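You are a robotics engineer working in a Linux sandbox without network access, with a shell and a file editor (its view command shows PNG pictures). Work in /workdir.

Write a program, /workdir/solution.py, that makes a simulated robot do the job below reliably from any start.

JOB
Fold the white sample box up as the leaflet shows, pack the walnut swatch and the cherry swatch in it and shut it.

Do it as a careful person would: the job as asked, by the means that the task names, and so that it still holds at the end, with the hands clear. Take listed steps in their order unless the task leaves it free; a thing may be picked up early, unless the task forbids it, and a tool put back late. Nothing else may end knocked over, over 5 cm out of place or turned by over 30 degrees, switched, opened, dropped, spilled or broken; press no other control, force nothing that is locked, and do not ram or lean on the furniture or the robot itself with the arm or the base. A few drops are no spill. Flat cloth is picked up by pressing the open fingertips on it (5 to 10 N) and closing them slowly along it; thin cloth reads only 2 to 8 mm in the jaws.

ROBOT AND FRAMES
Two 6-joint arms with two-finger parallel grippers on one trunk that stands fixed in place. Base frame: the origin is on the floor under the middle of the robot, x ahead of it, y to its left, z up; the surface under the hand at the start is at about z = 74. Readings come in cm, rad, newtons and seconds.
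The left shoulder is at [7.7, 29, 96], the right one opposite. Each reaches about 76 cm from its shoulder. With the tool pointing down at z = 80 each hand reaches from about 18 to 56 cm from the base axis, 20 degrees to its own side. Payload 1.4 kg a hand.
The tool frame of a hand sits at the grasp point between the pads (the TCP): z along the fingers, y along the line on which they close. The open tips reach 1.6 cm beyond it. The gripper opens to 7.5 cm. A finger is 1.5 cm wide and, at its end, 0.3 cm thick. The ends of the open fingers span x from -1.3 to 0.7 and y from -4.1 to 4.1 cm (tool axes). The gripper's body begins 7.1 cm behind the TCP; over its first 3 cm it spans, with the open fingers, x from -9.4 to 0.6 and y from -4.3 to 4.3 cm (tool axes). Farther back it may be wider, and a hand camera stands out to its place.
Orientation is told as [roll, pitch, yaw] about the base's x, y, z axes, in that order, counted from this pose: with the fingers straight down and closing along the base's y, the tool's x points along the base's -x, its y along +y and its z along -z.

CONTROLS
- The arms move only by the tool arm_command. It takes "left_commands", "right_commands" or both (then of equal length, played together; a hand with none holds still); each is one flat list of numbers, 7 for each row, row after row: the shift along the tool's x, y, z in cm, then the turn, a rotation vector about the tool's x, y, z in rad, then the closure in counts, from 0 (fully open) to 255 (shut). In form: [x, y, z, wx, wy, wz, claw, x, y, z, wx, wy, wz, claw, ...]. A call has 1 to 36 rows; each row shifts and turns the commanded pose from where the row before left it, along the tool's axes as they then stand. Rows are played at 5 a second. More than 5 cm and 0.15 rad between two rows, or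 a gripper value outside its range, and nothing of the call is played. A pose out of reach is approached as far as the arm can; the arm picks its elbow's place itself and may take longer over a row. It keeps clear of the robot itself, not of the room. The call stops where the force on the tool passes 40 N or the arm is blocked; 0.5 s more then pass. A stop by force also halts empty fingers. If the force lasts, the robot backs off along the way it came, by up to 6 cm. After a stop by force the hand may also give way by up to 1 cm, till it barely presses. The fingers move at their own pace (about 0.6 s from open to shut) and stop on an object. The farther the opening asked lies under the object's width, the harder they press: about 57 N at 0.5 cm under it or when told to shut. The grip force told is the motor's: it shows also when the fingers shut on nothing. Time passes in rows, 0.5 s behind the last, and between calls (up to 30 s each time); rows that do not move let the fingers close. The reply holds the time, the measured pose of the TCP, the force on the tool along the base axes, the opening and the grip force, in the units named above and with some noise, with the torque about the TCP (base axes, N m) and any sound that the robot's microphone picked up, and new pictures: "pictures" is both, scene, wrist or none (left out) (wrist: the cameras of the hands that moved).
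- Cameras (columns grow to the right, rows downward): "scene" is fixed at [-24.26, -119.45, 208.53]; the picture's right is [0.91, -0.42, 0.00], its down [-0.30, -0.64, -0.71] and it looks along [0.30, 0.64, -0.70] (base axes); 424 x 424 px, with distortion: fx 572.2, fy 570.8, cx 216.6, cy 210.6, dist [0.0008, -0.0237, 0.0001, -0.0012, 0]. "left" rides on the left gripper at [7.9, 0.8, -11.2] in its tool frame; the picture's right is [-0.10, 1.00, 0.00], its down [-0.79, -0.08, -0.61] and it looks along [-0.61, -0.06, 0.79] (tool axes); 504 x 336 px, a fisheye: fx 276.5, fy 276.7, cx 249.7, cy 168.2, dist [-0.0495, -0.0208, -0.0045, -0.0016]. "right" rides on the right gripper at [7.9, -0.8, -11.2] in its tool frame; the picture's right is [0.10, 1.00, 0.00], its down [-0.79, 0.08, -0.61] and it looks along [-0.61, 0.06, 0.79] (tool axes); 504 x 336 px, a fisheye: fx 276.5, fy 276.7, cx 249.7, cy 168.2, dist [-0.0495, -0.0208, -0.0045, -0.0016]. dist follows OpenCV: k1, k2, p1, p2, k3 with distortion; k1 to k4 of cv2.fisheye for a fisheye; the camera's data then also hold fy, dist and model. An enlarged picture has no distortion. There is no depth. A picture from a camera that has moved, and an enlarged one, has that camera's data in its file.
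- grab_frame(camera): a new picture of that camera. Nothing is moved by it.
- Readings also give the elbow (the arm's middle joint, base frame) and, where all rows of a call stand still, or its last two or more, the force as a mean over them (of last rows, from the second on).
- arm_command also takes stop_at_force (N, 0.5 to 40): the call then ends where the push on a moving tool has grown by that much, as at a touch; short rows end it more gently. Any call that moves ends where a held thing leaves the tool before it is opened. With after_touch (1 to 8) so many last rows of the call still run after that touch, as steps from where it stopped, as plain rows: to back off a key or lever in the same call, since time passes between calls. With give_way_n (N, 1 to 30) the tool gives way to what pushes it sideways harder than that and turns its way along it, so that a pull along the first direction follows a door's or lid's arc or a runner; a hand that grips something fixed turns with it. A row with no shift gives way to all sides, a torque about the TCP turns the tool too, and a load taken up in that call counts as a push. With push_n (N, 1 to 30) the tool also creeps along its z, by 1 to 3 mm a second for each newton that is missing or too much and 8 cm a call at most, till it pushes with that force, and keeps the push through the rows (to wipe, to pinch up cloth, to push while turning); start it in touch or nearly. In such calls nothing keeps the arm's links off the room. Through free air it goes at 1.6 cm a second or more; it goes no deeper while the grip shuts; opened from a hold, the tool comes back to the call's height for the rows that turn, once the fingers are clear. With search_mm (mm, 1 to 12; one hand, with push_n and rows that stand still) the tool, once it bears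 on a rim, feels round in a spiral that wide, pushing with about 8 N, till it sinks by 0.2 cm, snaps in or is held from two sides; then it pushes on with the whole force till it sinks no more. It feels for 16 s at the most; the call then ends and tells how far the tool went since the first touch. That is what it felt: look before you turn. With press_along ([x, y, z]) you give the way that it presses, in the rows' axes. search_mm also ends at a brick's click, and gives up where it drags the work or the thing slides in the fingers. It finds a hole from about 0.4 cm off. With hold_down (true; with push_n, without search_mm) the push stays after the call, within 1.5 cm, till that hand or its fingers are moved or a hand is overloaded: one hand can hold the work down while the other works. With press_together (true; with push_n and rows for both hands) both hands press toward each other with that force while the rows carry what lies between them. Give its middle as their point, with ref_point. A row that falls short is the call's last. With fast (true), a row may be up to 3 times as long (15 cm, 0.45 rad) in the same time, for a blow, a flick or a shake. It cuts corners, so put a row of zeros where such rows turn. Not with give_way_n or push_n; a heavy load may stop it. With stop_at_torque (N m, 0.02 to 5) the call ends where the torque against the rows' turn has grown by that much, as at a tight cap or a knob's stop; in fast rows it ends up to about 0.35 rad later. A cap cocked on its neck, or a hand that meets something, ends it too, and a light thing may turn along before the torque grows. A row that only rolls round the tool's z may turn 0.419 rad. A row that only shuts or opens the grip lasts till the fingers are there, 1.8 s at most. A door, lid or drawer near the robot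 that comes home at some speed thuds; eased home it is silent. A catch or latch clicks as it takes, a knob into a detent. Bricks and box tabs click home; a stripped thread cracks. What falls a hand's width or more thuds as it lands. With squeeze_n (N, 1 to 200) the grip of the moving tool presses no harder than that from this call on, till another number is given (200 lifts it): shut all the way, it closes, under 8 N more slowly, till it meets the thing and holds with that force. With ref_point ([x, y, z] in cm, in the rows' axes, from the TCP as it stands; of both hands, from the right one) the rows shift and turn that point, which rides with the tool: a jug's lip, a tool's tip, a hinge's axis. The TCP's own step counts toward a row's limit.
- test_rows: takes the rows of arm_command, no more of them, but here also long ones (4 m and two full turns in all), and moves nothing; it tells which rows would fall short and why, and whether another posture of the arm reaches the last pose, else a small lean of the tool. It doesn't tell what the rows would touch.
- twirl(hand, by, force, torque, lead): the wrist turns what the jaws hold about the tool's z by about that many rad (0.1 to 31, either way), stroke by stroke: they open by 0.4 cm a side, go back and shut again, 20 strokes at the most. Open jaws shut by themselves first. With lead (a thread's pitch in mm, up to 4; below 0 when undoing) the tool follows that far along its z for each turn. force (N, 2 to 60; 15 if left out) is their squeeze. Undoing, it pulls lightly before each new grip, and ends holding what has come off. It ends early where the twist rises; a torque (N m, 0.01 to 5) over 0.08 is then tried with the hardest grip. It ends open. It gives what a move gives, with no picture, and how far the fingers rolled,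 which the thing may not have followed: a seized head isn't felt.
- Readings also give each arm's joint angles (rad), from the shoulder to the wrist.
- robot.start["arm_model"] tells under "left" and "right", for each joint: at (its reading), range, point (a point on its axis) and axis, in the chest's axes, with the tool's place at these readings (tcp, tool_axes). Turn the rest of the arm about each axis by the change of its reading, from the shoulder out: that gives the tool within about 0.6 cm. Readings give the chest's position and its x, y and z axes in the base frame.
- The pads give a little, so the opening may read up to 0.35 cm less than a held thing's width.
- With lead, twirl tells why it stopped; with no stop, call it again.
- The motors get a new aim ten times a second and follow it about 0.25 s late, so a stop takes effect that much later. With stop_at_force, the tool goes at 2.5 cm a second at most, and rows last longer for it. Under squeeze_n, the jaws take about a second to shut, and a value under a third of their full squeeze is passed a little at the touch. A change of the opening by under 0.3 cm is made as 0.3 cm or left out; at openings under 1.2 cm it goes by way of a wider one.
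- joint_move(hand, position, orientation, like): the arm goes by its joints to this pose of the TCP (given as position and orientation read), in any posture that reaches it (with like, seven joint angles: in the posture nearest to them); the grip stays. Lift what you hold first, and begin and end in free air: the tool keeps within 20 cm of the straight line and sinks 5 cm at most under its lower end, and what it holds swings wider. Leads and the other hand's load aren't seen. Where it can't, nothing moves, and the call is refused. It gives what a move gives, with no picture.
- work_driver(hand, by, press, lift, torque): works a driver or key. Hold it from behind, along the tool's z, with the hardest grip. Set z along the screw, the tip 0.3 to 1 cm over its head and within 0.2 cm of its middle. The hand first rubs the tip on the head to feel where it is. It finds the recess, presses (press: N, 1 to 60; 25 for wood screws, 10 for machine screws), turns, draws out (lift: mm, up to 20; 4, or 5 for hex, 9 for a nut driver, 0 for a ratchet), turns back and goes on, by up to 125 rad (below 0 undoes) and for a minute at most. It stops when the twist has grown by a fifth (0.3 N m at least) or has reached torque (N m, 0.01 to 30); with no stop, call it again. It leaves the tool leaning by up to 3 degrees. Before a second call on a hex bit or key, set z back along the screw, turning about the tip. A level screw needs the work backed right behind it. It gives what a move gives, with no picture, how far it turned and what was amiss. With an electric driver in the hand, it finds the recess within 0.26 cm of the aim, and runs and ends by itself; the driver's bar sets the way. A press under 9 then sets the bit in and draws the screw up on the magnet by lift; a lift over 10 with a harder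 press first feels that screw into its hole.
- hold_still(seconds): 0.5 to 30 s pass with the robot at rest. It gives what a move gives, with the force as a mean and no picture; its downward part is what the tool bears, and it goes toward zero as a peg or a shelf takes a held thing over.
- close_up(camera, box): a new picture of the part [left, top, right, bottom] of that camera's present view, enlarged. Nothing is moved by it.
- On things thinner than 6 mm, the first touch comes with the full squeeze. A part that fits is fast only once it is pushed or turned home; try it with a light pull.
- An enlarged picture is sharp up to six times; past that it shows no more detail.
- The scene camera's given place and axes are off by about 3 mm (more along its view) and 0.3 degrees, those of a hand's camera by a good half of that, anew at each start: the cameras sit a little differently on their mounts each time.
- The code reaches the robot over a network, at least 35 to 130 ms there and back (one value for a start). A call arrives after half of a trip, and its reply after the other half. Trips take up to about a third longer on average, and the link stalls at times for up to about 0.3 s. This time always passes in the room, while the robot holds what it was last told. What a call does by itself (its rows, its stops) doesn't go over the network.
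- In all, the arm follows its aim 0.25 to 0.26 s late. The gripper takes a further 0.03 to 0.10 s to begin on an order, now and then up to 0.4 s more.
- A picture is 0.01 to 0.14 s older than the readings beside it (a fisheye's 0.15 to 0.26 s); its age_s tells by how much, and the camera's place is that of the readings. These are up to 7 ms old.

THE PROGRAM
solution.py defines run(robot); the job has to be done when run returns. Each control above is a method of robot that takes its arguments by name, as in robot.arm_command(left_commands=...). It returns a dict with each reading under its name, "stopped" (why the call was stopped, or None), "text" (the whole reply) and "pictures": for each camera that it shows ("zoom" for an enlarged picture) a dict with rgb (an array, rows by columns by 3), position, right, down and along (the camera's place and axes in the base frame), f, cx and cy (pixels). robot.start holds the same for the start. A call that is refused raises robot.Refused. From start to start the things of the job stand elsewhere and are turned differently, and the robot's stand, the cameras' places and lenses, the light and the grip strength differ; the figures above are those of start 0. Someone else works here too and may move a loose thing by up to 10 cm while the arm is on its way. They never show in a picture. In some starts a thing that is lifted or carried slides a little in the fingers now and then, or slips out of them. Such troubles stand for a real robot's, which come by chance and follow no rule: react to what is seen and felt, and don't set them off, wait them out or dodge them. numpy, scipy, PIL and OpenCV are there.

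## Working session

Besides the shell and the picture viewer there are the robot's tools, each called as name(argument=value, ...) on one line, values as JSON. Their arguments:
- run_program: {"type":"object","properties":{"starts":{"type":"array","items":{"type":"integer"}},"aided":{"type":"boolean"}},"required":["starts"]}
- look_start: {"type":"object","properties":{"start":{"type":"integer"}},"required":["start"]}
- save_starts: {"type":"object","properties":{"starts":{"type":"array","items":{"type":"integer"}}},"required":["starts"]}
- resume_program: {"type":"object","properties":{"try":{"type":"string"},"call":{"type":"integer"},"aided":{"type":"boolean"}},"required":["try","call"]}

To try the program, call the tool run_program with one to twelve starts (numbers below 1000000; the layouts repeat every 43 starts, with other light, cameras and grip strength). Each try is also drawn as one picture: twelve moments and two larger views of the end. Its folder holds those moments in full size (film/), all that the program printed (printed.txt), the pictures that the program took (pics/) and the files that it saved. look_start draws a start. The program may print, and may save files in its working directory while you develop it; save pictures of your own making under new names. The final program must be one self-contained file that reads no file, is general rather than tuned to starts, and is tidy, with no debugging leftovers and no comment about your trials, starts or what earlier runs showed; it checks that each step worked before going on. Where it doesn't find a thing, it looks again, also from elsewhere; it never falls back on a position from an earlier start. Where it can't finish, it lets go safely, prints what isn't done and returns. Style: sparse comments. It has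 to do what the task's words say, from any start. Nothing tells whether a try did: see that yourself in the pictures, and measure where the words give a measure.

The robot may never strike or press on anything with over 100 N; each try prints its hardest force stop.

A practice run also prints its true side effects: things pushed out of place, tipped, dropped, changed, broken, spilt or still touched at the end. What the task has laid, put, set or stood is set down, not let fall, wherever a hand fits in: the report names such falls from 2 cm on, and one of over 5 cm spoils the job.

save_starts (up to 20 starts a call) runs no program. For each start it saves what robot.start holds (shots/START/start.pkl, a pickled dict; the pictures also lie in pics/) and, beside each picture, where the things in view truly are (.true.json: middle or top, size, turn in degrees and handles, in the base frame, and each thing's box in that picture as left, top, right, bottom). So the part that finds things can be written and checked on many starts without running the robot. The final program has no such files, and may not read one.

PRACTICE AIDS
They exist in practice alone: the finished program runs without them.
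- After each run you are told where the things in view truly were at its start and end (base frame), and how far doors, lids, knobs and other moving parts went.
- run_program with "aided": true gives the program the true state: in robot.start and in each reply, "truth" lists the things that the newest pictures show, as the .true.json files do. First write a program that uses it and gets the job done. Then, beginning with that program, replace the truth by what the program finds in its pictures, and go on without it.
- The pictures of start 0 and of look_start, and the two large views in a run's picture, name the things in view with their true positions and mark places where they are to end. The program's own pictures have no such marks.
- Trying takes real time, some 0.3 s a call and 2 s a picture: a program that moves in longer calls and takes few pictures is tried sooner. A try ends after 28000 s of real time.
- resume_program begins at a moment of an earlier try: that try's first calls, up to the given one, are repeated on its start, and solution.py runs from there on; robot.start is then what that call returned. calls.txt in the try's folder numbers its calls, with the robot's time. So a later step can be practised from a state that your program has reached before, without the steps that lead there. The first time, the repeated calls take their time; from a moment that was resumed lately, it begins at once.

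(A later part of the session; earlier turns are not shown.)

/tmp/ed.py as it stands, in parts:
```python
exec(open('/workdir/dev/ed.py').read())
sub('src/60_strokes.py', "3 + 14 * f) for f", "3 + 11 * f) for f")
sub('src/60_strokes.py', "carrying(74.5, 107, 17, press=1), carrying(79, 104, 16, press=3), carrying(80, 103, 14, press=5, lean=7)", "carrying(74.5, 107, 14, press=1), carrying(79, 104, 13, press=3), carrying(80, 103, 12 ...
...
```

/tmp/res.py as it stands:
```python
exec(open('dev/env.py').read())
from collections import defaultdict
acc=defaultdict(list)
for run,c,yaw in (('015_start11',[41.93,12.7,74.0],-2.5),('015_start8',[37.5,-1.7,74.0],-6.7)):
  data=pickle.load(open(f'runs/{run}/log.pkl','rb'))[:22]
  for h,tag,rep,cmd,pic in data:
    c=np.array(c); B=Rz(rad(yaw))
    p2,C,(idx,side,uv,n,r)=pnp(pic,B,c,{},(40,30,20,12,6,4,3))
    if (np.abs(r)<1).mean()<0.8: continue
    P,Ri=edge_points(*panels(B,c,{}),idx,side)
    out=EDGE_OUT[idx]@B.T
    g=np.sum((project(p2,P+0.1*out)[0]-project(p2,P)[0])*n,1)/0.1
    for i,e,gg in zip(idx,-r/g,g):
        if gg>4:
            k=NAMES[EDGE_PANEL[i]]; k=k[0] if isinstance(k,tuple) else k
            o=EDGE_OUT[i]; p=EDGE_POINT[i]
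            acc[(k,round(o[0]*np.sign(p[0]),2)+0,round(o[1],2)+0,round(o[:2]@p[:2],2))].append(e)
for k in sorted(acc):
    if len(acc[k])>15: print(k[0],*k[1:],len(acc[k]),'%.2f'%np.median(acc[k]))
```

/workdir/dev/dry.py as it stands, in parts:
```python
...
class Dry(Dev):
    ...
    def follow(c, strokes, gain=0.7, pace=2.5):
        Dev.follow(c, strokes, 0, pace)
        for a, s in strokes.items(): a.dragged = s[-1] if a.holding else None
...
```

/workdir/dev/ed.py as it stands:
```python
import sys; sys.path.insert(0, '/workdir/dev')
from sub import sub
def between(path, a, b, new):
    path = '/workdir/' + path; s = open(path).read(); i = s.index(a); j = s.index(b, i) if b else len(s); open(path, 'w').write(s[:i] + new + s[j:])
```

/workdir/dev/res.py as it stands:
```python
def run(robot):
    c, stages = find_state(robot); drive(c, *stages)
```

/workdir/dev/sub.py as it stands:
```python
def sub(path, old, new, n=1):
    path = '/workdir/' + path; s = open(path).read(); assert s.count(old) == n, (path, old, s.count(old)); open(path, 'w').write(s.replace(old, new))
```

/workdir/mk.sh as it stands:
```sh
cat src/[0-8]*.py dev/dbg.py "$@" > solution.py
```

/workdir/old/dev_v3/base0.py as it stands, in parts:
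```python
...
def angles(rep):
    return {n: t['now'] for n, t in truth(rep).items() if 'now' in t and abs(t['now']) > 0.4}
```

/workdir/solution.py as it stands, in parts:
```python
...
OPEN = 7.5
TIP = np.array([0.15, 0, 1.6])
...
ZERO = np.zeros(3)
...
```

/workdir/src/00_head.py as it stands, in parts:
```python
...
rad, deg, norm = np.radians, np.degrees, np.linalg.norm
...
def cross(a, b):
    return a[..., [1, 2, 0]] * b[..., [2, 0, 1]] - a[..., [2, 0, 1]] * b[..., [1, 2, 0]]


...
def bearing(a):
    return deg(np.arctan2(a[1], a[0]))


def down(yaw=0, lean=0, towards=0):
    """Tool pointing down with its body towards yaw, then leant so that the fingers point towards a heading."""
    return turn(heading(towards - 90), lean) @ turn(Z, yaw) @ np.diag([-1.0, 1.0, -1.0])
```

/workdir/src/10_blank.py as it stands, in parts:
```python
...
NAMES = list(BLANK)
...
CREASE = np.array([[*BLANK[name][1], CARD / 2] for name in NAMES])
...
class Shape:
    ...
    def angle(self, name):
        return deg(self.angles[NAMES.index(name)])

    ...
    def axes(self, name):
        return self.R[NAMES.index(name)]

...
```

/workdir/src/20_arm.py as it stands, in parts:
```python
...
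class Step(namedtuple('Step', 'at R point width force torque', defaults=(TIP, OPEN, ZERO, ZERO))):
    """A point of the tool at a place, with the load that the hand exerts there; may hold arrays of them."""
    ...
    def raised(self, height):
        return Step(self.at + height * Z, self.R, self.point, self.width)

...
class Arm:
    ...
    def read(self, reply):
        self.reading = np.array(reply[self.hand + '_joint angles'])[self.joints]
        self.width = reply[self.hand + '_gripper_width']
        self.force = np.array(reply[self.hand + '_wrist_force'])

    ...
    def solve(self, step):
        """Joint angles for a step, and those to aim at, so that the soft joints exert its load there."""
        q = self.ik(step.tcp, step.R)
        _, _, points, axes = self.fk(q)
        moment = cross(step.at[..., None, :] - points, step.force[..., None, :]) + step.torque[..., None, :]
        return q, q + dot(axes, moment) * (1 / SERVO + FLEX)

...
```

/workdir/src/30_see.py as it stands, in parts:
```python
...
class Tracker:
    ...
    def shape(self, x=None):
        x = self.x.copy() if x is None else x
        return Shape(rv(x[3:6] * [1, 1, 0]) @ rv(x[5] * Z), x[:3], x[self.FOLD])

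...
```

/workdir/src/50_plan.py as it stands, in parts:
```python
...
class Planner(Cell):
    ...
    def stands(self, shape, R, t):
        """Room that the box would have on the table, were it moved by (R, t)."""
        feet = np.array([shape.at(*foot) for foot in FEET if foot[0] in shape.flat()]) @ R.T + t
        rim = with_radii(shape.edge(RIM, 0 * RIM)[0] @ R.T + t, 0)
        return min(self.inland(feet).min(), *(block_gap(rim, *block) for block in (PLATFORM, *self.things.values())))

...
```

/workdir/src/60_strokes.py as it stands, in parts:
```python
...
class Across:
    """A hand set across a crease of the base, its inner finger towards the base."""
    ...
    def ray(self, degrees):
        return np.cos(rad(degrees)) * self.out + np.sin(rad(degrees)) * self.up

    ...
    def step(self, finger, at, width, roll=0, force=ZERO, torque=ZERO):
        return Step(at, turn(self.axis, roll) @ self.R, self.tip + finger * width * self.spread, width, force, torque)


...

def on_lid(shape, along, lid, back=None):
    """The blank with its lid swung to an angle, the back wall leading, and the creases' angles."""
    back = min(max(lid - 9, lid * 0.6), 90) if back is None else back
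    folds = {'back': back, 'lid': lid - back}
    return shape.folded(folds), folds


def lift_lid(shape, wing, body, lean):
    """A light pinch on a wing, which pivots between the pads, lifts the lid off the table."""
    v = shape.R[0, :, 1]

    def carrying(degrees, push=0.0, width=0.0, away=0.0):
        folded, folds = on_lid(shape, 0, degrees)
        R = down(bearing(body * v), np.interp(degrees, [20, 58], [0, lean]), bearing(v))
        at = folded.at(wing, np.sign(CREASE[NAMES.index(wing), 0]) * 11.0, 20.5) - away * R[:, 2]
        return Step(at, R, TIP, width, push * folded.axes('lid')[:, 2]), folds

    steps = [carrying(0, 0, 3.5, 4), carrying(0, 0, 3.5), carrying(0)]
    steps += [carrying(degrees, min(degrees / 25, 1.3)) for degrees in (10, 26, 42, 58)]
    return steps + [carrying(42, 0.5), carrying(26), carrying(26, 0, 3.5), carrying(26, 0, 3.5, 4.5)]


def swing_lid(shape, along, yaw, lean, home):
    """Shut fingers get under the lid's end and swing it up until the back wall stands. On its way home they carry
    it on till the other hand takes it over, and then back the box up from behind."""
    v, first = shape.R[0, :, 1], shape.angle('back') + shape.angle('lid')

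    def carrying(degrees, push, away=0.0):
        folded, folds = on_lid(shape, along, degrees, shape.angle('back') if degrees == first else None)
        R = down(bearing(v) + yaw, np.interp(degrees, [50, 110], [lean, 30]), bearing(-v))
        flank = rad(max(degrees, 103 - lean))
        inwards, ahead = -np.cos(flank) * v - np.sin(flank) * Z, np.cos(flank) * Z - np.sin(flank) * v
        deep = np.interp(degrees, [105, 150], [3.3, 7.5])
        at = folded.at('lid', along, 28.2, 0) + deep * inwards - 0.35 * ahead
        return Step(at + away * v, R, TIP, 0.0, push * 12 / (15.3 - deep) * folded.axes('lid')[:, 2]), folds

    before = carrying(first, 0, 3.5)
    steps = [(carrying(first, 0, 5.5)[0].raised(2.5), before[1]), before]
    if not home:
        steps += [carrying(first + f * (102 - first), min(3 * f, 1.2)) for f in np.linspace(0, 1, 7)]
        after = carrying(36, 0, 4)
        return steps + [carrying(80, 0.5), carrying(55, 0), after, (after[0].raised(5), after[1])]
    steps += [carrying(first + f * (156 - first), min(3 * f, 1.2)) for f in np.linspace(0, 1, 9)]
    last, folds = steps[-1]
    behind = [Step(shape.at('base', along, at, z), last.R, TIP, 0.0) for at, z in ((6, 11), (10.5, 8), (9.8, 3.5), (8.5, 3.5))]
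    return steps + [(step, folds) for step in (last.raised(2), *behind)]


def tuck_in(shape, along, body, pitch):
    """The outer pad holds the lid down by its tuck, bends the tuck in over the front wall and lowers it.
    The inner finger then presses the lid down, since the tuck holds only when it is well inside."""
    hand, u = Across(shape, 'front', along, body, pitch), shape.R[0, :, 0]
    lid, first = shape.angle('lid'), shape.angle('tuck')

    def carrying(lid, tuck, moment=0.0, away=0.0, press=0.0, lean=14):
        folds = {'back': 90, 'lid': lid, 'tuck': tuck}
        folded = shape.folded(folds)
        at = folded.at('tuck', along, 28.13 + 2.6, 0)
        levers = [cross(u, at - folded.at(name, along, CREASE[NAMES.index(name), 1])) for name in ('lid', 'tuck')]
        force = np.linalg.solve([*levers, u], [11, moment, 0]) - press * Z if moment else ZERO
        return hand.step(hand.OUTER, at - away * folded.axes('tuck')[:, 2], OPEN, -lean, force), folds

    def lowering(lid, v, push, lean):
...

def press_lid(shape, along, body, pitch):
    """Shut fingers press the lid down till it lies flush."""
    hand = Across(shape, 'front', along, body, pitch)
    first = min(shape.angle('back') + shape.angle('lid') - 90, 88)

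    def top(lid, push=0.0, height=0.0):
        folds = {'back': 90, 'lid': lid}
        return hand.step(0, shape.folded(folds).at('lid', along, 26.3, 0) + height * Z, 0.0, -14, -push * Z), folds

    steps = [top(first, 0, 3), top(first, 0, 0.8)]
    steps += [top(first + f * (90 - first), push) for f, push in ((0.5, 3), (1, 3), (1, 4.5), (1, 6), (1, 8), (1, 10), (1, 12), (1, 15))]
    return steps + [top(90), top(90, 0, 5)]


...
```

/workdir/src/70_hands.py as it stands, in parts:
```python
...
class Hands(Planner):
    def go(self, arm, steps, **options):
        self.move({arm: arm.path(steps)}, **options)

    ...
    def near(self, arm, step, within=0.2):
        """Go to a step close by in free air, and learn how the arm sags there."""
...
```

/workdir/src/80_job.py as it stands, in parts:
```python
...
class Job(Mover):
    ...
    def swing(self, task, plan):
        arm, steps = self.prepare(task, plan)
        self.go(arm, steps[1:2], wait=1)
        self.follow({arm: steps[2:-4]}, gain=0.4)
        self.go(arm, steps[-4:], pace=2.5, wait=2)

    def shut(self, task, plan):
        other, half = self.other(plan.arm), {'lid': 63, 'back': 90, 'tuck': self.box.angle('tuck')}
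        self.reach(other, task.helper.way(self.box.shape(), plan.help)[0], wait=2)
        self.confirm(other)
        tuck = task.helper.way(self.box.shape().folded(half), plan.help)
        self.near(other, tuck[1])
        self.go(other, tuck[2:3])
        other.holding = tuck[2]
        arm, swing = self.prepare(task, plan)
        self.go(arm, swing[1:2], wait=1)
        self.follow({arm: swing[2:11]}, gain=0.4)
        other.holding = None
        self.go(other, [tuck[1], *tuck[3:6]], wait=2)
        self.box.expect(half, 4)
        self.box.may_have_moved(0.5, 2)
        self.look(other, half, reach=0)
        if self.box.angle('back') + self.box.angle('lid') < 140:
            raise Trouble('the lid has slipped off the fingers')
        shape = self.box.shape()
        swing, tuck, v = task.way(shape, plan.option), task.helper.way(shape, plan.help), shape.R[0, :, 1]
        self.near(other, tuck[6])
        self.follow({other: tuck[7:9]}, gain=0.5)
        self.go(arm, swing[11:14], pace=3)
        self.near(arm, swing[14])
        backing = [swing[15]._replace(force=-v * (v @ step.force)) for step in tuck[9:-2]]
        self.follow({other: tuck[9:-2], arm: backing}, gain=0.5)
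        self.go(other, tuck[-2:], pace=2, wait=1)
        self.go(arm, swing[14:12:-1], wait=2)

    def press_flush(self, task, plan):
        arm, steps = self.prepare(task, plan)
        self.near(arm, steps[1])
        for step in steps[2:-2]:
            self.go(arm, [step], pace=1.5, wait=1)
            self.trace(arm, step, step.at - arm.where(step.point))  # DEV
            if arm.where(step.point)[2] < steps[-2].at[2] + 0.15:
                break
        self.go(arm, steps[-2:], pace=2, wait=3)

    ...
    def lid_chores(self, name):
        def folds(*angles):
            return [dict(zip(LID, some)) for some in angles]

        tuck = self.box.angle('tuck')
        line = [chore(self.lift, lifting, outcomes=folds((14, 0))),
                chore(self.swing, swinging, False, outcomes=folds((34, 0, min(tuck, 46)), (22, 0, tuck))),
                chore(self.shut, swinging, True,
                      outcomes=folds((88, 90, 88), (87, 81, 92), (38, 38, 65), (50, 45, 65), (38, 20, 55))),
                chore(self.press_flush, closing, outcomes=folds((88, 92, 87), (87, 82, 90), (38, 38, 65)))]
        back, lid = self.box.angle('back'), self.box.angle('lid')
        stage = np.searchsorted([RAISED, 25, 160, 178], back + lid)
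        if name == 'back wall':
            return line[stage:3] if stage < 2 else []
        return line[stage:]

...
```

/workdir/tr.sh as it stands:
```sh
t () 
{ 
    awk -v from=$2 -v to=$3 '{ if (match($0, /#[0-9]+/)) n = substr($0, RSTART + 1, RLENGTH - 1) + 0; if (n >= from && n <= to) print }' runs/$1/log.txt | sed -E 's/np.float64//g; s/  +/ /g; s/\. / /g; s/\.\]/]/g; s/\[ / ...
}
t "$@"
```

```bash
cd /workdir && python3 - <<'E'
exec(open('/workdir/dev/ed.py').read())
between('src/60_strokes.py', "def on_lid(", "def lift_lid(", '''def on_lid(shape, lid, back=None):
    """The blank with its lid swung to an angle, the back wall leading, and the creases' angles."""
    back = min(max(lid - 9, lid * 0.6), 90) if back is None else back
    folds = {'back': back, 'lid': lid - back}
    return shape.folded(folds), folds


''')
sub('src/60_strokes.py', "on_lid(shape, 0, degrees)", "on_lid(shape, degrees)")
between('src/60_strokes.py', "def swing_lid(", "def press_lid(", '''def swing_lid(shape, along, yaw, lean, home):
    """Shut fingers get under the lid's end and swing it up until the back wall stands. On its way home they carry
    it on till the other hand takes it over, back the box up from behind, and last press the lid down.
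    A lid that has been bent before is pushed next to its crease, or its wings would catch on the back ears."""
    v, back, bent = shape.R[0, :, 1], shape.angle('back'), shape.angle('lid') > 28
    first = back + shape.angle('lid')

    def carrying(degrees, push, away=0.0):
        wall = np.interp(degrees, [first, max(first + 1, 148)], [back, 90]) if bent or degrees == first else None
        folded, folds = on_lid(shape, degrees, wall)
        R = down(bearing(v) + yaw, np.interp(degrees - 40 * bent, [50, 110], [lean, 30]), bearing(-v))
        flank = rad(max(degrees, 103 - lean))
        inwards, ahead = -np.cos(flank) * v - np.sin(flank) * Z, np.cos(flank) * Z - np.sin(flank) * v
        deep = np.interp(degrees, [149, 156], [13.7, 7.5]) if bent else np.interp(degrees, [105, 150], [3.3, 7.5])
        at = folded.at('lid', along, 28.2, 0) + deep * inwards - 0.35 * ahead
        return Step(at + away * v, R, TIP, 0.0, push * min(12 / (15.3 - deep), 2.6) * folded.axes('lid')[:, 2]), folds

    before = carrying(first, 0, 3.5)
    steps = [(carrying(first, 0, 5.5)[0].raised(2.5), before[1]), before]
    if not home:
        steps += [carrying(first + f * (102 - first), min(3 * f, 1.2)) for f in np.linspace(0, 1, 7)]
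        after = carrying(36, 0, 4)
        return steps + [carrying(80, 0.5), carrying(55, 0), after, (after[0].raised(5), after[1])]
    steps += [carrying(first + f * (156 - first), min(3 * f, 1.2)) for f in np.linspace(0, 1, 9)]
    last, folds = steps[-1]
    behind = [Step(shape.at('base', along, at, z), last.R, TIP, 0.0)
              for at, z in ((6, 11), (10.5, 8), (9.8, 3.5), (8.5, 3.5), (4.5, 8), (3, 6.3), (3, 5.6))]
    behind.append(behind[-1]._replace(force=-17 * Z - 2.5 * v))
    return steps + [(step, folds) for step in (last.raised(2), *behind[:4])] + [(step, None) for step in behind[4:]]


def tuck_in(shape, along, body, pitch):
    """The outer pad holds the lid down by its tuck, bends the tuck in over the front wall and goes down with it
    behind the wall. It is drawn out when the other hand presses on the lid."""
    hand, u = Across(shape, 'front', along, body, pitch), shape.R[0, :, 0]
    lid, first = shape.angle('lid'), shape.angle('tuck')

    def carrying(lid, tuck, moment=0.0, away=0.0, press=0.0, lean=14):
        folds = {'back': 90, 'lid': lid, 'tuck': tuck}
        folded = shape.folded(folds)
        at = folded.at('tuck', along, 28.13 + 2.6, 0)
        levers = [cross(u, at - folded.at(name, along, CREASE[NAMES.index(name), 1])) for name in ('lid', 'tuck')]
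        force = np.linalg.solve([*levers, u], [11, moment, 0]) - press * Z if moment else ZERO
        return hand.step(hand.OUTER, at - away * folded.axes('tuck')[:, 2], OPEN, -lean, force), folds

    steps = [(hand.step(hand.OUTER, shape.at('base', along, v, z), 0.0, -35), {'back': 45, 'lid': 0})
             for v, z in ((-10.5, 7), (-9.6, 2.2), (-8.7, 2.2), (-14, 7), (-13, 13))]
    steps += [carrying(lid, first, away=3), carrying(lid, first, away=1), carrying(lid + 2, first + 2, 2)]
    steps += [carrying(69, first + 6, 3)]
    steps += [carrying(69 + 2 * f, first + 6 + f * (102 - first), 3 + 11 * f) for f in (0.12, 0.3, 0.5, 0.7, 0.88, 1)]
    steps += [carrying(74.5, 108, 14, lean=17), carrying(79, 109, 14, lean=20), carrying(83, 110, 13, press=1, lean=21)]
    deep, folds = steps[-1]
    out = [deep._replace(at=deep.at + far * hand.ray(65), force=pull * Z) for far, pull in ((0, -1), (1.2, 4), (2.5, 2), (7, 0))]
    return steps + [(step, folds) for step in out]


''')
between('src/80_job.py', "        backing = [swing[15]", "    def press_flush(", '''        backing = [swing[15]._replace(force=-v * (v @ step.force)) for step in tuck[9:-3]]
        self.follow({other: tuck[9:-3], arm: backing}, gain=0.5)
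        self.go(arm, [swing[14], swing[13], swing[16]], pace=3)
        self.near(arm, swing[17], 0.4)
        self.follow({arm: swing[18:]}, pace=2)
        self.follow({other: tuck[-3:]}, pace=2)
        arm.holding = swing[-1]

''')
sub('src/80_job.py', "outcomes=folds((88, 90, 88), (87, 81, 92), (38, 38, 65), (50, 45, 65), (38, 20, 55))),", "outcomes=folds((88, 94, 86), (87, 81, 92), (38, 38, 65), (50, 45, 65), (38, 20, 55))),")
E
echo "068_start13@788@lid 068_start13@836@lid" > dev/resume.txt; sh lg4.sh 068_start7 880 900 | head -5; sh lg4.sh 068_start10 1010 1020; ls runs/068_start7/st runs/068_start10/st | tr '\n' ' ' | cut -c1-900; sed -n 1,60p dev/dry.py
```

```text
#888 =  (37 -18 -19)
#888 SHUT lid: left (0, -30, 55, True) 1.25
#1018 =  (33 -14 -20) |top=59/92 inner=101/87
#1018 SHUT lid: left (0, -30, 55, True) 1.20
runs/068_start10/st: 10.pkl 1003.pkl 1018.pkl 1065.pkl 1113.pkl 1164.pkl 126.pkl 138.pkl 173.pkl 201.pkl 228.pkl 254.pkl 26.pkl 283.pkl 299.pkl 329.pkl 359.pkl 394.pkl 40.pkl 422.pkl 453.pkl 494.pkl 52.pkl 522.pkl 550.pkl 627.pkl 641.pkl 666.pkl 67.pkl 698.pkl 709.pkl 739.pkl 820.pkl 832.pkl 861.pkl 891.pkl 928.pkl 947.pkl 967.pkl 970.pkl 972.pkl 986.pkl 99.pkl  runs/068_start7/st: 10.pkl 1046.pkl 106.pkl 1097.pkl 1101.pkl 1105.pkl 1109.pkl 1113.pkl 1117.pkl 118.pkl 138.pkl 151.pkl 163.pkl 194.pkl 208.pkl 222.pkl 25.pkl 253.pkl 279.pkl 306.pkl 333.pkl 350.pkl 376.pkl 39.pkl 402.pkl 432.pkl 451.pkl 495.pkl 50.pkl 507.pkl 540.pkl 571.pkl 585.pkl 59.pkl 614.pkl 645.pkl 657.pkl 690.pkl 70.pkl 705.pkl 738.pkl 81.pkl 812.pkl 832.pkl 852.pkl 855.pkl 857.pkl 871.pkl 888.pkl 92.pkl 940.pkl 992.pkl 
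# kinematic dry run with perfect sight:  python3 - START... < dev/dry.py   (logs in /tmp/dry/START/log.txt)
exec(open('dev/env.py').read())
GEO = pickle.load(open('dev/geo.pkl', 'rb'))
class Fake:
    class Refused(Exception): pass
    def __init__(s, n):
        s.start = pickle.load(open(f'/workdir/shots/{n}/start.pkl', 'rb')); s.arms = {h: Arm(s.start, h) for h in HANDS}
        s.rep = dict(s.start); s.pose = {h: a.aim_pose for h, a in s.arms.items()}; s.q = {h: a.aim for h, a in s.arms.items()}; s.floor = {h: 0 for h in HANDS}
    def arm_command(s, **k):
        s.rep = dict(s.rep, stopped=None, text='')
        for h, a in s.arms.items():
            rows = np.reshape(k.get(h + '_commands', []), (-1, 7)); p, R = s.pose[h]
            assert len(rows) <= 36
            if len(rows) and 'squeeze_n' in k: s.floor[h] = 4.65 * (k['squeeze_n'] == 30)
            for r in rows:
                assert norm(r[:3]) <= 5 and norm(r[3:6]) <= 0.15 and 0 <= r[6] <= 255, r
                p, R = p + R @ r[:3], R @ rv(r[3:6]); s.q[h] = a.ik(p, R)
                if a.margin(s.q[h]) < -0.002: s.rep['text'] = 'LIMIT %s %s' % (h, s.q[h].round(2))
                s.rep[h + '_gripper_width'] = max(s.floor[h], 7.5 * (1 - r[6] / 255))
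            s.pose[h] = p, R; j = np.zeros(7); j[a.joints] = s.q[h]
            s.rep[h + '_joint angles'] = j; s.rep[h + '_position'] = p; s.rep[h + '_orientation'] = Rotation.from_matrix(R @ down()).as_euler('xyz')
        s.rep['time_s'] += 0.5 + 0.2 * max(len(v) for key, v in k.items() if 'commands' in key) / 7
        s.rep['text'] = s.rep['text'] or 'time_s'
        return s.rep
    def joint_move(s, **k): return s.rep
class Dry(Dev):
    verbose = 0; dump = True
    def route(c, arm, goal, width, k):
        t = time.time(); p = Dev.route(c, arm, goal, width, k)
        if p is None or time.time() - t > 2: log('   ROUTE', p and len(p), '%.1f s' % (time.time() - t)); open('route.pkl', 'wb').write(dumps((c, arm, goal, width)))
        return p
    def survey(c):
        T = truths(c.n0); t = T['white sample box']; g = GEO[c.n0]; c.box.put([*t['centre'][:2], t['yaw']], 0.3, 1)
        c.things['leaflet'] = leaflet_block(g['leaflet'] if c.n0 != 28 else [62, 12, 0], 74)
        sw = [t for k, t in T.items() if 'swatch' in k]; right = min([-42] + [t['centre'][1] - 8 for t in sw])
        c.top = borders([(g['near'], right), (90, right), (90, 60), (g['near'], 60)])
        for t in sw: c.note(Swatch(np.array([*t['centre'][:2], t['yaw']], float), 74, 'cherry' in t['name']))
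        assert len(sw) == 2
    def follow(c, strokes, gain=0.7, pace=2.5):
        Dev.follow(c, strokes, 0, pace)
        for a, s in strokes.items(): a.dragged = s[-1] if a.holding else None
    def settle(c, *a): pass
    def let_go(c, *arms):
        for a in arms:
            if a.holding: c.go(a, [(getattr(a, 'dragged', None) or a.holding).raised(0)]); a.dragged = None
        Dev.let_go(c, *arms)
    def look(c, arm, folds={}, reach=13):
        box = deepcopy(c.box); box.expect(folds, 1); box.found, box.missed = 200, 0; c.box = box; return box
    def inspect(c, *guesses):
        names = list(guesses[0]); c.box.expect(guesses[0], 1); shape = c.box.shape(); c.doubts = [{k: g[k] for k in names} for g in guesses]
        middle = np.mean([shape.at(name, *np.mean(BLANK[name][3][0], 0)) for name in names], 0); tried = []
        if not c.peer(0.75 * middle + 0.25 * shape.t[0], tried, names): log('NO GAZE')
        else: log('      eye', local(c, tried[-1]).round(), len(tried))
        c.doubts = []
    def spot(c, view, pose, reach, floor): return Swatch(np.array(pose, float), floor, c.last.shade)
    def forget(c, s): c.last = s; Dev.forget(c, s)
    def find_swatches(c, views=(), first=()):
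        if len(c.swatches) < 2: c.note(Swatch(np.array([*first[0], c.last.pose[2]]), 74, c.last.shade))
    def lock(c, task, plan): Dev.lock(c, task, plan); c.clicks = 2; c.drives = 1
    def slide(c, way, angle):
```

```bash
cd /workdir && sed -i 's/def follow(c, strokes, gain=0.7, pace=2.5):/def follow(c, strokes, gain=0.7, pace=2.5, tries=1):/; s/    def settle(c, \*a): pass/    def near(c, arm, step, within=0): c.go(arm, [step])/' dev/dry.py && sed -i 's/^GEO = /FRICTION = 0 * FRICTION; GEO = /' dev/dry.py && export OMP_NUM_THREADS=1 OPENBLAS_NUM_THREADS=1 && (time python3 - 13 < dev/dry.py) 2>&1 | tail -5; grep -v "eye\|^#[0-9]* = \|look" /tmp/dry/13/log.txt | cut -c1-120 | tail -42; echo "068_start13@788@lid 068_start13@836@lid 068_start7@888@lid 068_start10@1018@lid" > dev/resume.txt; sh mk.sh dev/res.py
```

```text
   sim 930 s, real 182 s; MOVE 8 slide 19 CARRY [ 4 NUDGE 0 TROUBLE 0 LIMIT 0 NO GAZE 0

real	3m3.045s
user	2m59.339s
sys	0m2.509s
#353 MOVE [37.62  2.18  0.66] -> [ 47. -14.  30.]
  #353 slide [  9.38 -16.18   0.  ] 29
      2 hands -> [ 46.24 -14.94  21.85]
  #367 slide [0.76 0.94 0.  ] 8
      2 hands -> [ 46.42 -14.82  27.44]
  #377 slide [0.58 0.82 0.  ] 3
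      1 hands -> [ 48.14 -13.83  28.35]
  #384 slide [-1.14 -0.17  0.  ] 2
      1 hands -> [ 47.11 -13.53  26.74]
#390 PINCH_UP near wing: left ('near wing', 21, -1, 0) merit 1.50 help None
#398 CARRY_OVER near wing: right ('near wing', 180, 21, -1, -14, (12, 12)) merit 1.34 help (('lid', np.float64(5.0), 25)
#423 PINCH_UP tuck: left ('tuck', 3, 1, 14) merit 1.44 help None
#430 CARRY_OVER tuck: left ('tuck', 108, 3, 1, 0, (12, 32)) merit 1.50 help (('lid', 0, 16), 20, 7.5, 90, 28, 90)
#451 MOVE [ 47.11 -13.53  26.74] -> [ 39. -14.  15.]
  #451 slide [-8.11 -0.47  0.  ] -12
      2 hands -> [ 38.63 -14.19  17.24]
#463 MOVE [ 38.63 -14.19  17.24] -> [ 41. -14.  15.]
  #463 slide [2.37 0.19 0.  ] -2
      1 hands -> [ 40.04 -14.46  17.16]
  #470 slide [0.96 0.46 0.  ] -2
      1 hands -> [ 40.75 -14.05  17.26]
#476 PINCH_UP far wing: left ('far wing', 22.8, 1, 0) merit 1.14 help None
#485 CARRY_OVER far wing: left ('far wing', 180, 24.5, 1, 28, (12, 32)) merit 0.52 help (('lid', np.float64(-1.5), 17), 
== back (real 175 s, cpu 174 s)
#515 MOVE [ 40.75 -14.05  17.26] -> [ 41. -10.  15.]
  #515 slide [0.25 4.05 0.  ] -2
      1 hands -> [ 40.85 -10.17  16.58]
#523 LIFT back wall: left ('near wing', -1, 0) merit 1.18 help (('base', 0, -2), 14, 0.0, 90, 35, 90)
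#539 SWING back wall: left (3, -90, 55, False) merit 1.27 help (('base', -4, -2), 14, 0.0, 0, 20, 55)
== pack (real 180 s, cpu 180 s)
   note [ 50. -37.   0.] shade 0.00
   note [ 36. -37.   0.] shade 1.00
#556 CARRY [ 50. -37.   0.] shade 0.00 -> [ 44.11  -8.16 106.58]
   note [ 44.11  -8.16 106.58] shade 0.00
   to [44.11 -8.16]
#566 CARRY [ 36. -37.   0.] shade 1.00 -> [ 37.02 -10.27 106.58]
   note [ 37.02 -10.27 106.58] shade 1.00
   to [ 37.02 -10.27]
== lid (real 181 s, cpu 180 s)
#576 SHUT lid: left (3, -90, 55, True) merit 1.13 help (-3, -1, 28)
FINISHED t=928  None
END t=930  None
```

resume_program(try="068_start13", call=788, aided=true)

```text
start 13: the program ran to its end; ended at 1425 s after 56 calls; force stops 1, the hardest at 48 N; side effects: none; picture: runs/070_start13/film.png
truly, at the start (base frame, cm): white sample box middle [34.1, 25.3, 74.1], turned -2.0 degrees; walnut swatch middle [32.4, -2.4, 74.8], turned 87.0 degrees; white sample box inside top [34.1, 25.5, 74.3], turned -2.0 degrees; cherry swatch middle [45.3, -9.1, 74.8], turned -22.0 degrees; white sample box back wall middle [34.4, 35.8, 74.1], turned to -0.0 degrees (shut 90.0, open 0.0); white sample box right side middle [46.1, 25.0, 74.1], turned to 0.0 degrees (shut 90.0, open 0.0); white sample box right back ear middle [46.3, 35.4, 74.1], turned to 0.0 degrees (shut 90.0, open 0.0); white sample box left side middle [22.0, 25.6, 74.1], turned to 0.0 degrees (shut 90.0, open 0.0); white sample box left back ear middle [22.4, 36.1, 74.1], turned to 0.0 degrees (shut 90.0, open 0.0); white sample box lid middle [34.6, 45.8, 74.1], turned to 0.0 degrees (shut 90.0, open 0.0); white sample box front wall middle [33.8, 14.8, 74.1], turned to -0.0 degrees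 (shut 90.0, open 0.0); white sample box right lid wing middle [45.6, 45.8, 74.1], turned to 0.0 degrees (shut 90.0, open 0.0); white sample box right front ear middle [45.8, 14.2, 74.1], turned to -0.0 degrees (shut 90.0, open 0.0); white sample box wall top middle [33.7, 12.1, 74.1], turned to -0.0 degrees (shut 90.0, open 0.0); white sample box left lid wing middle [23.6, 46.4, 74.1], turned to 0.0 degrees (shut 90.0, open 0.0); white sample box inner wall middle [33.6, 9.4, 74.1], turned to 0.0 degrees (shut 90.0, open 0.0)
truly, at the end (base frame, cm): white sample box middle [34.6, -14.9, 74.1], turned -14.0 degrees; walnut swatch middle [31.1, -13.7, 75.1], turned 75.0 degrees; white sample box inside top [34.7, -14.8, 74.3], turned -14.0 degrees; cherry swatch middle [38.3, -15.3, 75.1], turned 78.0 degrees; white sample box wall top middle [32.7, -22.5, 78.8], turned to 92.2 degrees (shut 90.0, open 0.0); white sample box front wall middle [32.6, -22.8, 76.5], turned to 89.4 degrees (shut 90.0, open 0.0); white sample box inner wall middle [32.8, -22.2, 76.5], turned to 86.9 degrees (shut 90.0, open 0.0); white sample box lid flap middle [32.9, -21.7, 76.4], turned to 85.0 degrees (shut 90.0, open 0.0); white sample box right front ear middle [39.2, -24.2, 76.5], turned to 89.6 degrees (shut 90.0, open 0.0); white sample box left front ear middle [26.1, -20.8, 76.5], turned to 89.6 degrees (shut 90.0, open 0.0); white sample box lid middle [34.8, -14.2, 78.6], turned to 94.6 degrees (shut 90.0, open 0.0); white sample box right side middle [44.0, -17.3, 76.5], turned to 89.7 degrees (shut 90.0, open 0.0); white sample box left side middle [25.3, -12.5, 76.5], turned to 89.7 degrees (shut 90.0, open 0.0); white sample box right lid wing middle [43.6, -16.8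, 76.7], turned to 91.4 degrees (shut 90.0, open 0.0); white sample box left lid wing middle [25.8, -12.2, 76.7], turned to 89.5 degrees (shut 90.0, open 0.0); white sample box back wall middle [36.7, -6.9, 76.5], turned to 87.5 degrees (shut 90.0, open 0.0)
truly, parts that move: white sample box back wall turns from 90 (shut) to 0 (open) degrees: -0 at the start, -1.1 to 90.6 on the way, 87.5 at the end; white sample box right side turns from 90 (shut) to 0 (open) degrees: 0 at the start, 0 to 157.7 on the way, 89.7 at the end; white sample box right back ear turns from 90 (shut) to 0 (open) degrees: 0 at the start, -60.1 to 172 on the way, 90 at the end; white sample box left side turns from 90 (shut) to 0 (open) degrees: 0 at the start, 0 to 152.9 on the way, 89.7 at the end; white sample box left back ear turns from 90 (shut) to 0 (open) degrees: 0 at the start, -52.4 to 172 on the way, 89.6 at the end; white sample box lid turns from 90 (shut) to 0 (open) degrees: 0 at the start, -3.2 to 94.6 on the way, 94.6 at the end; white sample box front wall turns from 90 (shut) to 0 (open) degrees: -0 at the start, -0.3 to 90.7 on the way, 89.4 at the end; white sample box right lid wing turns from 90 (shut) to 0 (open) degrees: 0 at the start, 0 to 172 on the way, 91.4 at the end
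finished
```

```bash
cd /workdir; bash tr.sh 070_start13 788 850 130 | grep -v " l at \[.* 8\.[0-9] 3\." | sed 's/(3[0-9.]*, -1[0-9.]*, -1[0-9.]*)$//'
```

```text
#788 SHUT lid: left (0, -30, 55, True) merit 1.05 help (0, -1, 0)
 #790 look r 213/77 err(1.0 0.3 0) top=87/93 NW=94/90 inner=91/86 NFE=82/90
 #791 r at [-0.2 -9.7 2.1] lag [0.2 0.1 0.1] F [0 2 -2] ff [0 0 0] w0.0 back=34 lid=0 
 #792 r at [0.2 -9.5 2.3] lag [-0.2 -0.1 -0.1] F [0 1 -1] ff [0 0 0] w0.0 
 #793 r at [0 -9.6 2.1] lag [0 0 0.1] F [0 0 -1] ff [0 0 0] w0.0 
 #796 look l 320/74 err(0.9 -0.1 0) top=87/93 NW=94/90 inner=91/86 NFE=82/90
 #798 l at [-0.2 23.2 8 ] lag [0.2 -0.1 0.3] F [1 -1 -0] ff [0 0 0] w0.0 
 #799 l at [-0.1 20.2 11.6] lag [0.1 0 0.1] F [1 -1 0] ff [0 0 0] w0.0 back=46 
 #800 l at [-0.1 16.5 14.6] lag [0.1 0.2 -0.1] F [0 0 0] ff [0 -1 0] w0.0 back=61 lid=3 
 #801 l at [-0.1 12.4 16.4] lag [0.1 0.2 -0.1] F [0 0 0] ff [0 -1 0] w0.0 back=75 lid=5 
 #802 l at [-0.1 7.9 17.1] lag [0.1 0.3 -0.2] F [0 -1 -1] ff [0 -1 -0] w0.0 back=89 lid=7 
 #803 l at [0.1 5 15.8] lag [-0.1 -0.3 0.2] F [0 -1 -1] ff [0 -1 -0] w0.0 back=90 lid=19 
 #804 l at [0 2.4 13.9] lag [0 0.3 -0.5] F [0 -1 -2] ff [0 -1 -1] w0.0 lid=35 
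 #805 l at [0 1.3 11.2] lag [0 0.5 -0.4] F [0 -1 -2] ff [0 -1 -1] w0.0 lid=50 
 #806 l at [0.1 1 8.7] lag [-0.1 0.2 -0.2] F [0 0 -3] ff [0 -1 -2] w0.0 lid=66 
 #808 look r 109/40 err(0.8 0.2 -0) top=87/93 NW=94/90 inner=91/86 NFE=82/90
 #809 r at [-0.2 -8.3 11.7] lag [0.2 -0.1 -0.1] F [0 0 -2] ff [0 0 0] w7.5 
 #810 r at [0.1 -8.3 11.6] lag [-0.1 -0.1 0 ] F [0 0 -1] ff [0 0 0] w7.5 
 #811 r at [-0.1 -8.1 9.9] lag [0.1 0 0.2] F [0 0 -2] ff [0 0 -1] w7.5 
 #812 r at [0 -8.3 8.9] lag [0 0 0] F [0 1 -2] ff [0 1 -1] w7.5 lid=68 tuck=55 
 #814 l at [-0.1 9.9 3.6] lag [0.1 -0.1 -0.1] F [0 -1 -1] ff [0 0 0] w0.0 
 #815 r at [0 -8.1 8.6] lag [0 0 0] F [0 1 -2] ff [0 1 -1] w7.5 tuck=64 
 #816 r at [0 -7.9 8.3] lag [0 0.1 0 ] F [0 2 -4] ff [0 2 -1] w7.5 tuck=72 
 #817 r at [0 -7.6 7.6] lag [0 0.1 0.2] F [0 3 -2] ff [0 3 -1] w7.5 lid=70 tuck=85 
 #818 r at [-0.1 -7.1 7.5] lag [0.1 0 0.1] F [0 3 -1] ff [0 4 -1] w7.5 tuck=95 
 #819 r at [0 -6.8 7.4] lag [0 0 -0.1] F [0 4 -3] ff [0 5 -2] w7.5 tuck=104 
 #820 r at [0 -6.3 7.3] lag [0 -0.2 -0.1] F [0 5 -3] ff [0 5 -2] w7.5 back=89 lid=72 tuck=114 
 #821 r at [0 -6.3 6.4] lag [0 -0.3 -0.1] F [0 5 -4] ff [0 5 -1] w7.5 lid=75 tuck=116 
 #822 r at [0 -6.4 5.2] lag [0 -0.2 0 ] F [0 5 -4] ff [0 5 -1] w7.5 lid=80 
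 #823 r at [0 -6.4 4 ] lag [0 -0.1 0.1] F [0 5 -3] ff [0 5 -2] w7.5 lid=85 
 #824 r at [0 -7.2 4 ] lag [0 0.6 0.2] F [0 0 1] ff [0 0 -1] w7.5 back=87 FBE=89 lid=86 tuck=100 
 #826 l at [0 3.1 6.3] lag [0 -0.1 0 ] F [0 -1 -1] ff [0 0 0] w0.0 
 #827 l at [0.1 3.1 6.3] lag [-0.1 -0.1 -0.7] F [0 -3 -3] ff [0 0 0] w0.0 
 #828 l at [0.3 3 6.1] lag [-0.3 0 -0.5] F [1 -6 -21] ff [0 -3 -17] w0.0 lid=91 tuck=103 
 #829 r at [0.6 -6.9 5.8] lag [-0.6 -0.2 -0.6] F [0 0 3] ff [0 0 4] w7.5 back=91 FBE=91 NBE=91 lid=92 tuck=88 
 #830 r at [0 -7.5 6.3] lag [0 -0.1 0.1] F [0 -1 2] ff [0 0 2] w7.5 
 #831 r at [-0.1 -9.7 10.2] lag [0.1 0.2 0.3] F [0 -1 4] ff [0 0 0] w7.5 
 #836 NARROW back [98 80 92] true [88 95 85] eye [-20 -4 21] 571/73 533/89* 613/104* 599/99*
 #840 NARROW back [99 80 92] true [88 95 85] eye [-2 -1 31] 257/37 260/38* 288/61* 295/60*
 #843 NARROW back [87 91 92] true [88 95 85] eye [-3 -14 25] 474/42 473/40 399/78* 383/75*
#843 = t=1421 front=89 top=92 inner=87 back=88 lid=95 tuck=85 FS=90 FFE=90 FBE=90 FW=91 NS=90 NFE=90 NBE=90 NW=90 (34.6, -14.9, 74
FINISHED t=1421 front=89 top=92 inner=87 back=88 lid=95 tuck=85 FS=90 FFE=90 FBE=90 FW=91 NS=90 NFE=90 NBE=90 NW=90 (34.6, -14.9, 
END t=1425 front=89 top=92 inner=87 back=88 lid=95 tuck=85 FS=90 FFE=90 FBE=90 FW=91 NS=90 NFE=90 NBE=90 NW=90 (34.6, -14.9, 74.1,
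```

View /workdir/runs/070_start13/film.png

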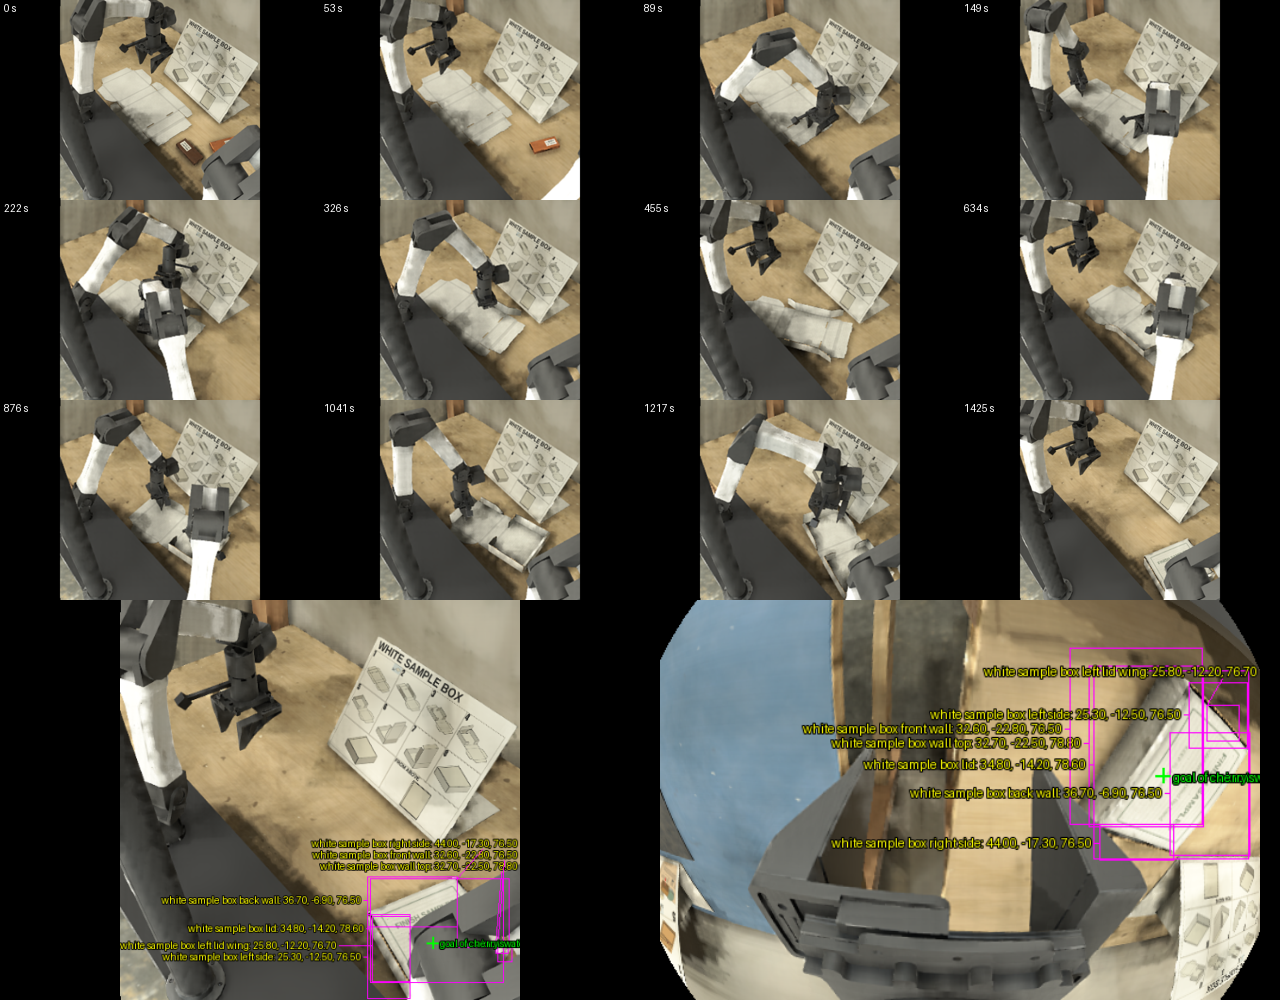

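```bash
cd /workdir
bash tr.sh 068_start10 1050 1200 160 | grep "NARROW\|^#\|!!\|FIN\|END" | cut -c1-170 | sed 's/front=.*inner=[0-9]* //; s/FS=.*NW=[0-9]*//'; echo; bash tr.sh 068_start8 760 1200 160 | grep "NARROW\|^#\|!!\|FIN\|END\|GAVE" | cut -c1-150 | sed 's/front=.*inner=[0-9]* //; s/FS=.*NW=[0-9]*//' | tail -22; grep -v "eye\|^#[0-9]* = \|look" /tmp/dry/13/log.txt | grep "MOVE\|merit" | cut -c1-100 | sed 's/ help.*//' | head -24
```

```text
 #1065 NARROW back [70 51 73] true [66 54 65] eye [-2 0 29] 247/14 238/25 221/47* 186/128*
#1065 = t=1624 back=66 lid=54 tuck=65  (32.6, -15.3, 74.1, -20.0, 0) | est err(-0.3 
#1065 SHUT lid: left (0, -30, 55, True) merit 1.20 help (0, -1, -14)
 #1113 NARROW back [48 50 66] true [50 47 66] eye [-9 -1 34] 699/120 459/166* 546/252* 481/263*
#1113 = t=1693 back=50 lid=47 tuck=66  (30.7, -17.2, 74.1, -22.0, 0) | est err(-0.0 
#1113 SHUT lid: left (-3, -30, 48, True) merit 0.95 help (3, -1, -14)
 !! #1138 arm_command right hand out of reach, approached as far as the arm can: row 1 (row 1: the arm would meet the other arm; short by 0.7 cm and 0.017 rad)
 !! #1139 arm_command right hand out of reach, approached as far as the arm can: row 1 (row 1: the arm would meet the other arm; short by 0.8 cm and 0.035 rad)
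 !! #1140 arm_command right hand out of reach, approached as far as the arm can: row 1 (row 1: the arm would meet the other arm; short by 1.3 cm and 0.035 rad)
#1140 TROUBLE Trouble('an arm was stopped') t=1728 back=74 lid=58 tuck=143  (32.6, 
 !! #1143 REFUSED joint_move it found no way there; nothing moved
 #1148 NARROW UNSOUND back [51 55 68] true [46 44 99] eye [-1 -2 34] 24/490 7/218* 3/193* 13/527*
 #1152 NARROW UNSOUND back [46 52 69] true [46 44 99] eye [-6 26 26] 26/255 47/421* 24/402* 34/253*
 #1156 NARROW UNSOUND back [50 51 66] true [46 44 99] eye [-23 -3 30] 34/930 5/570* 21/574* 42/870*
 #1160 NARROW UNSOUND back [49 49 66] true [46 44 99] eye [-19 23 30] 92/556 42/596* 57/561* 85/606*
 #1164 NARROW back [91 89 16] true [46 44 99] eye [2 -15 35] 319/96 264/73* 187/104* 127/244*
#1164 = t=1796 back=46 lid=44 tuck=99  (41.4, -17.4, 74.1, 55.0, 0) | est err(-1.0 1
FINISHED t=1796 back=46 lid=44 tuck=99  (41.4, -17.4, 74.1, 55.0, 0)
END t=1806 back=46 lid=44 tuck=99  (41.4, -17.4, 74.1, 55.0, 0)

 #991 NARROW back [73 15 83] true [48 34 54] eye [-7 18 32] 261/172 178/157* 157/147* 121/136*
#991 = t=1588 back=48 lid=34 tuck=54  (51.1, -10.1, 74.1, 33.0, 0) | est e
#991 SHUT lid: left (3, -90, 55, True) merit 0.98 help (-3, -1, 28)
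 #1045 NARROW back [23 15 57] true [16 24 53] eye [-13 -4 25] 527/112 530/111 504/129* 493/136*
#1045 = t=1659 back=16 lid=24 tuck=53  (51.3, -11.6, 74.1, 40.0, 0) | est 
#1045 MOVE [50.65 -11.84 39.13] -> [43 18 39.13]
#1045 TROUBLE Trouble('the box is out of reach') t=1659 back=16 lid=24 tuck=53 FS=89 FFE=90 FBE=89 FW=49 NS=90 NFE=90 NBE=89 
#1049 = t=1670 back=16 lid=24 tuck=53  (51.3, -11.6, 74.1, 40.0, 0) | est 
#1049 MOVE [50.77 -12.09 38.93] -> [43 18 38.93]
#1049 TROUBLE Trouble('the box is out of reach') t=1670 back=16 lid=24 tuck=53 FS=89 FFE=90 FBE=89 FW=49 NS=90 NFE=90 NBE=89 
#1053 = t=1676 back=16 lid=24 tuck=53  (51.3, -11.6, 74.1, 40.0, 0) | est 
#1053 MOVE [50.74 -12.34 38.66] -> [41 18 38.66]
#1053 TROUBLE Trouble('the box is out of reach') t=1676 back=16 lid=24 tuck=53 FS=89 FFE=90 FBE=89 FW=49 NS=90 NFE=90 NBE=89 
#1057 = t=1682 back=16 lid=24 tuck=53  (51.3, -11.6, 74.1, 40.0, 0) | est 
#1057 MOVE [50.78 -12.43 38.57] -> [41 18 38.57]
#1057 TROUBLE Trouble('the box is out of reach') t=1682 back=16 lid=24 tuck=53 FS=89 FFE=90 FBE=89 FW=49 NS=90 NFE=90 NBE=89 
#1061 = t=1688 back=16 lid=24 tuck=53  (51.3, -11.6, 74.1, 40.0, 0) | est 
#1061 MOVE [50.78 -12.42 38.61] -> [41 18 38.61]
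#1061 TROUBLE Trouble('the box is out of reach') t=1688 back=16 lid=24 tuck=53 FS=89 FFE=90 FBE=89 FW=49 NS=90 NFE=90 NBE=89 
#1065 = t=1694 back=16 lid=24 tuck=53  (51.3, -11.6, 74.1, 40.0, 0) | est 
GAVE UP in lid Trouble('the lid is out of reach') t=1694 back=16 lid=24 tuck=53 FS=89 FFE=90 FBE=89 FW=49 NS=90 NFE=90 NBE=89
END t=1702 back=16 lid=24 tuck=53  (51.3, -11.6, 74.1, 40.0, 0)
#21 PINCH_UP inner: left ('inner', 0, -1, 0) merit 1.50
#30 MOVE [34.1 25.3 -2. ] -> [33. 14. 15.]
#52 PINCH_UP far side: left ('far side', 3, 1, -14) merit 1.50
#61 CARRY_OVER far side: left ('far side', 180, 3, -1, -14, (12, 32)) merit 1.20
#87 MOVE [33.33 13.23 14.14] -> [39. -2. 30.]
#118 PINCH_UP near side: left ('near side', 0, -1, 0) merit 1.50
#125 CARRY_OVER near side: right ('near side', 180, -3, -1, -14, (12, 12)) merit 1.05
#151 TURN_EAR far back ear: left ('far back ear', -1, 27) merit 1.50
#173 TURN_EAR near front ear: right ('near front ear', 1, 15) merit 1.50
#194 MOVE [38.47 -2.21 27.93] -> [41. -6. 15.]
#222 TURN_EAR near back ear: left ('near back ear', -1, 22) merit 1.10
#244 TURN_EAR far front ear: right ('far front ear', -1, 22) merit 1.50
#271 MOVE [41.05 -6.42 14.17] -> [37.  2. -0.]
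#300 CARRY_OVER front wall: right (0, -1, 0) merit 1.06
#320 ROLL_OVER front wall: right (0, -1, 0) merit 1.17
#343 LOCK front wall: right (0, -1, 14) merit 1.46
#353 MOVE [37.62  2.18  0.66] -> [ 47. -14.  30.]
#390 PINCH_UP near wing: left ('near wing', 21, -1, 0) merit 1.50
#398 CARRY_OVER near wing: right ('near wing', 180, 21, -1, -14, (12, 12)) merit 1.34
#423 PINCH_UP tuck: left ('tuck', 3, 1, 14) merit 1.44
#430 CARRY_OVER tuck: left ('tuck', 108, 3, 1, 0, (12, 32)) merit 1.50
#451 MOVE [ 47.11 -13.53  26.74] -> [ 39. -14.  15.]
#463 MOVE [ 38.63 -14.19  17.24] -> [ 41. -14.  15.]
#476 PINCH_UP far wing: left ('far wing', 22.8, 1, 0) merit 1.14
```

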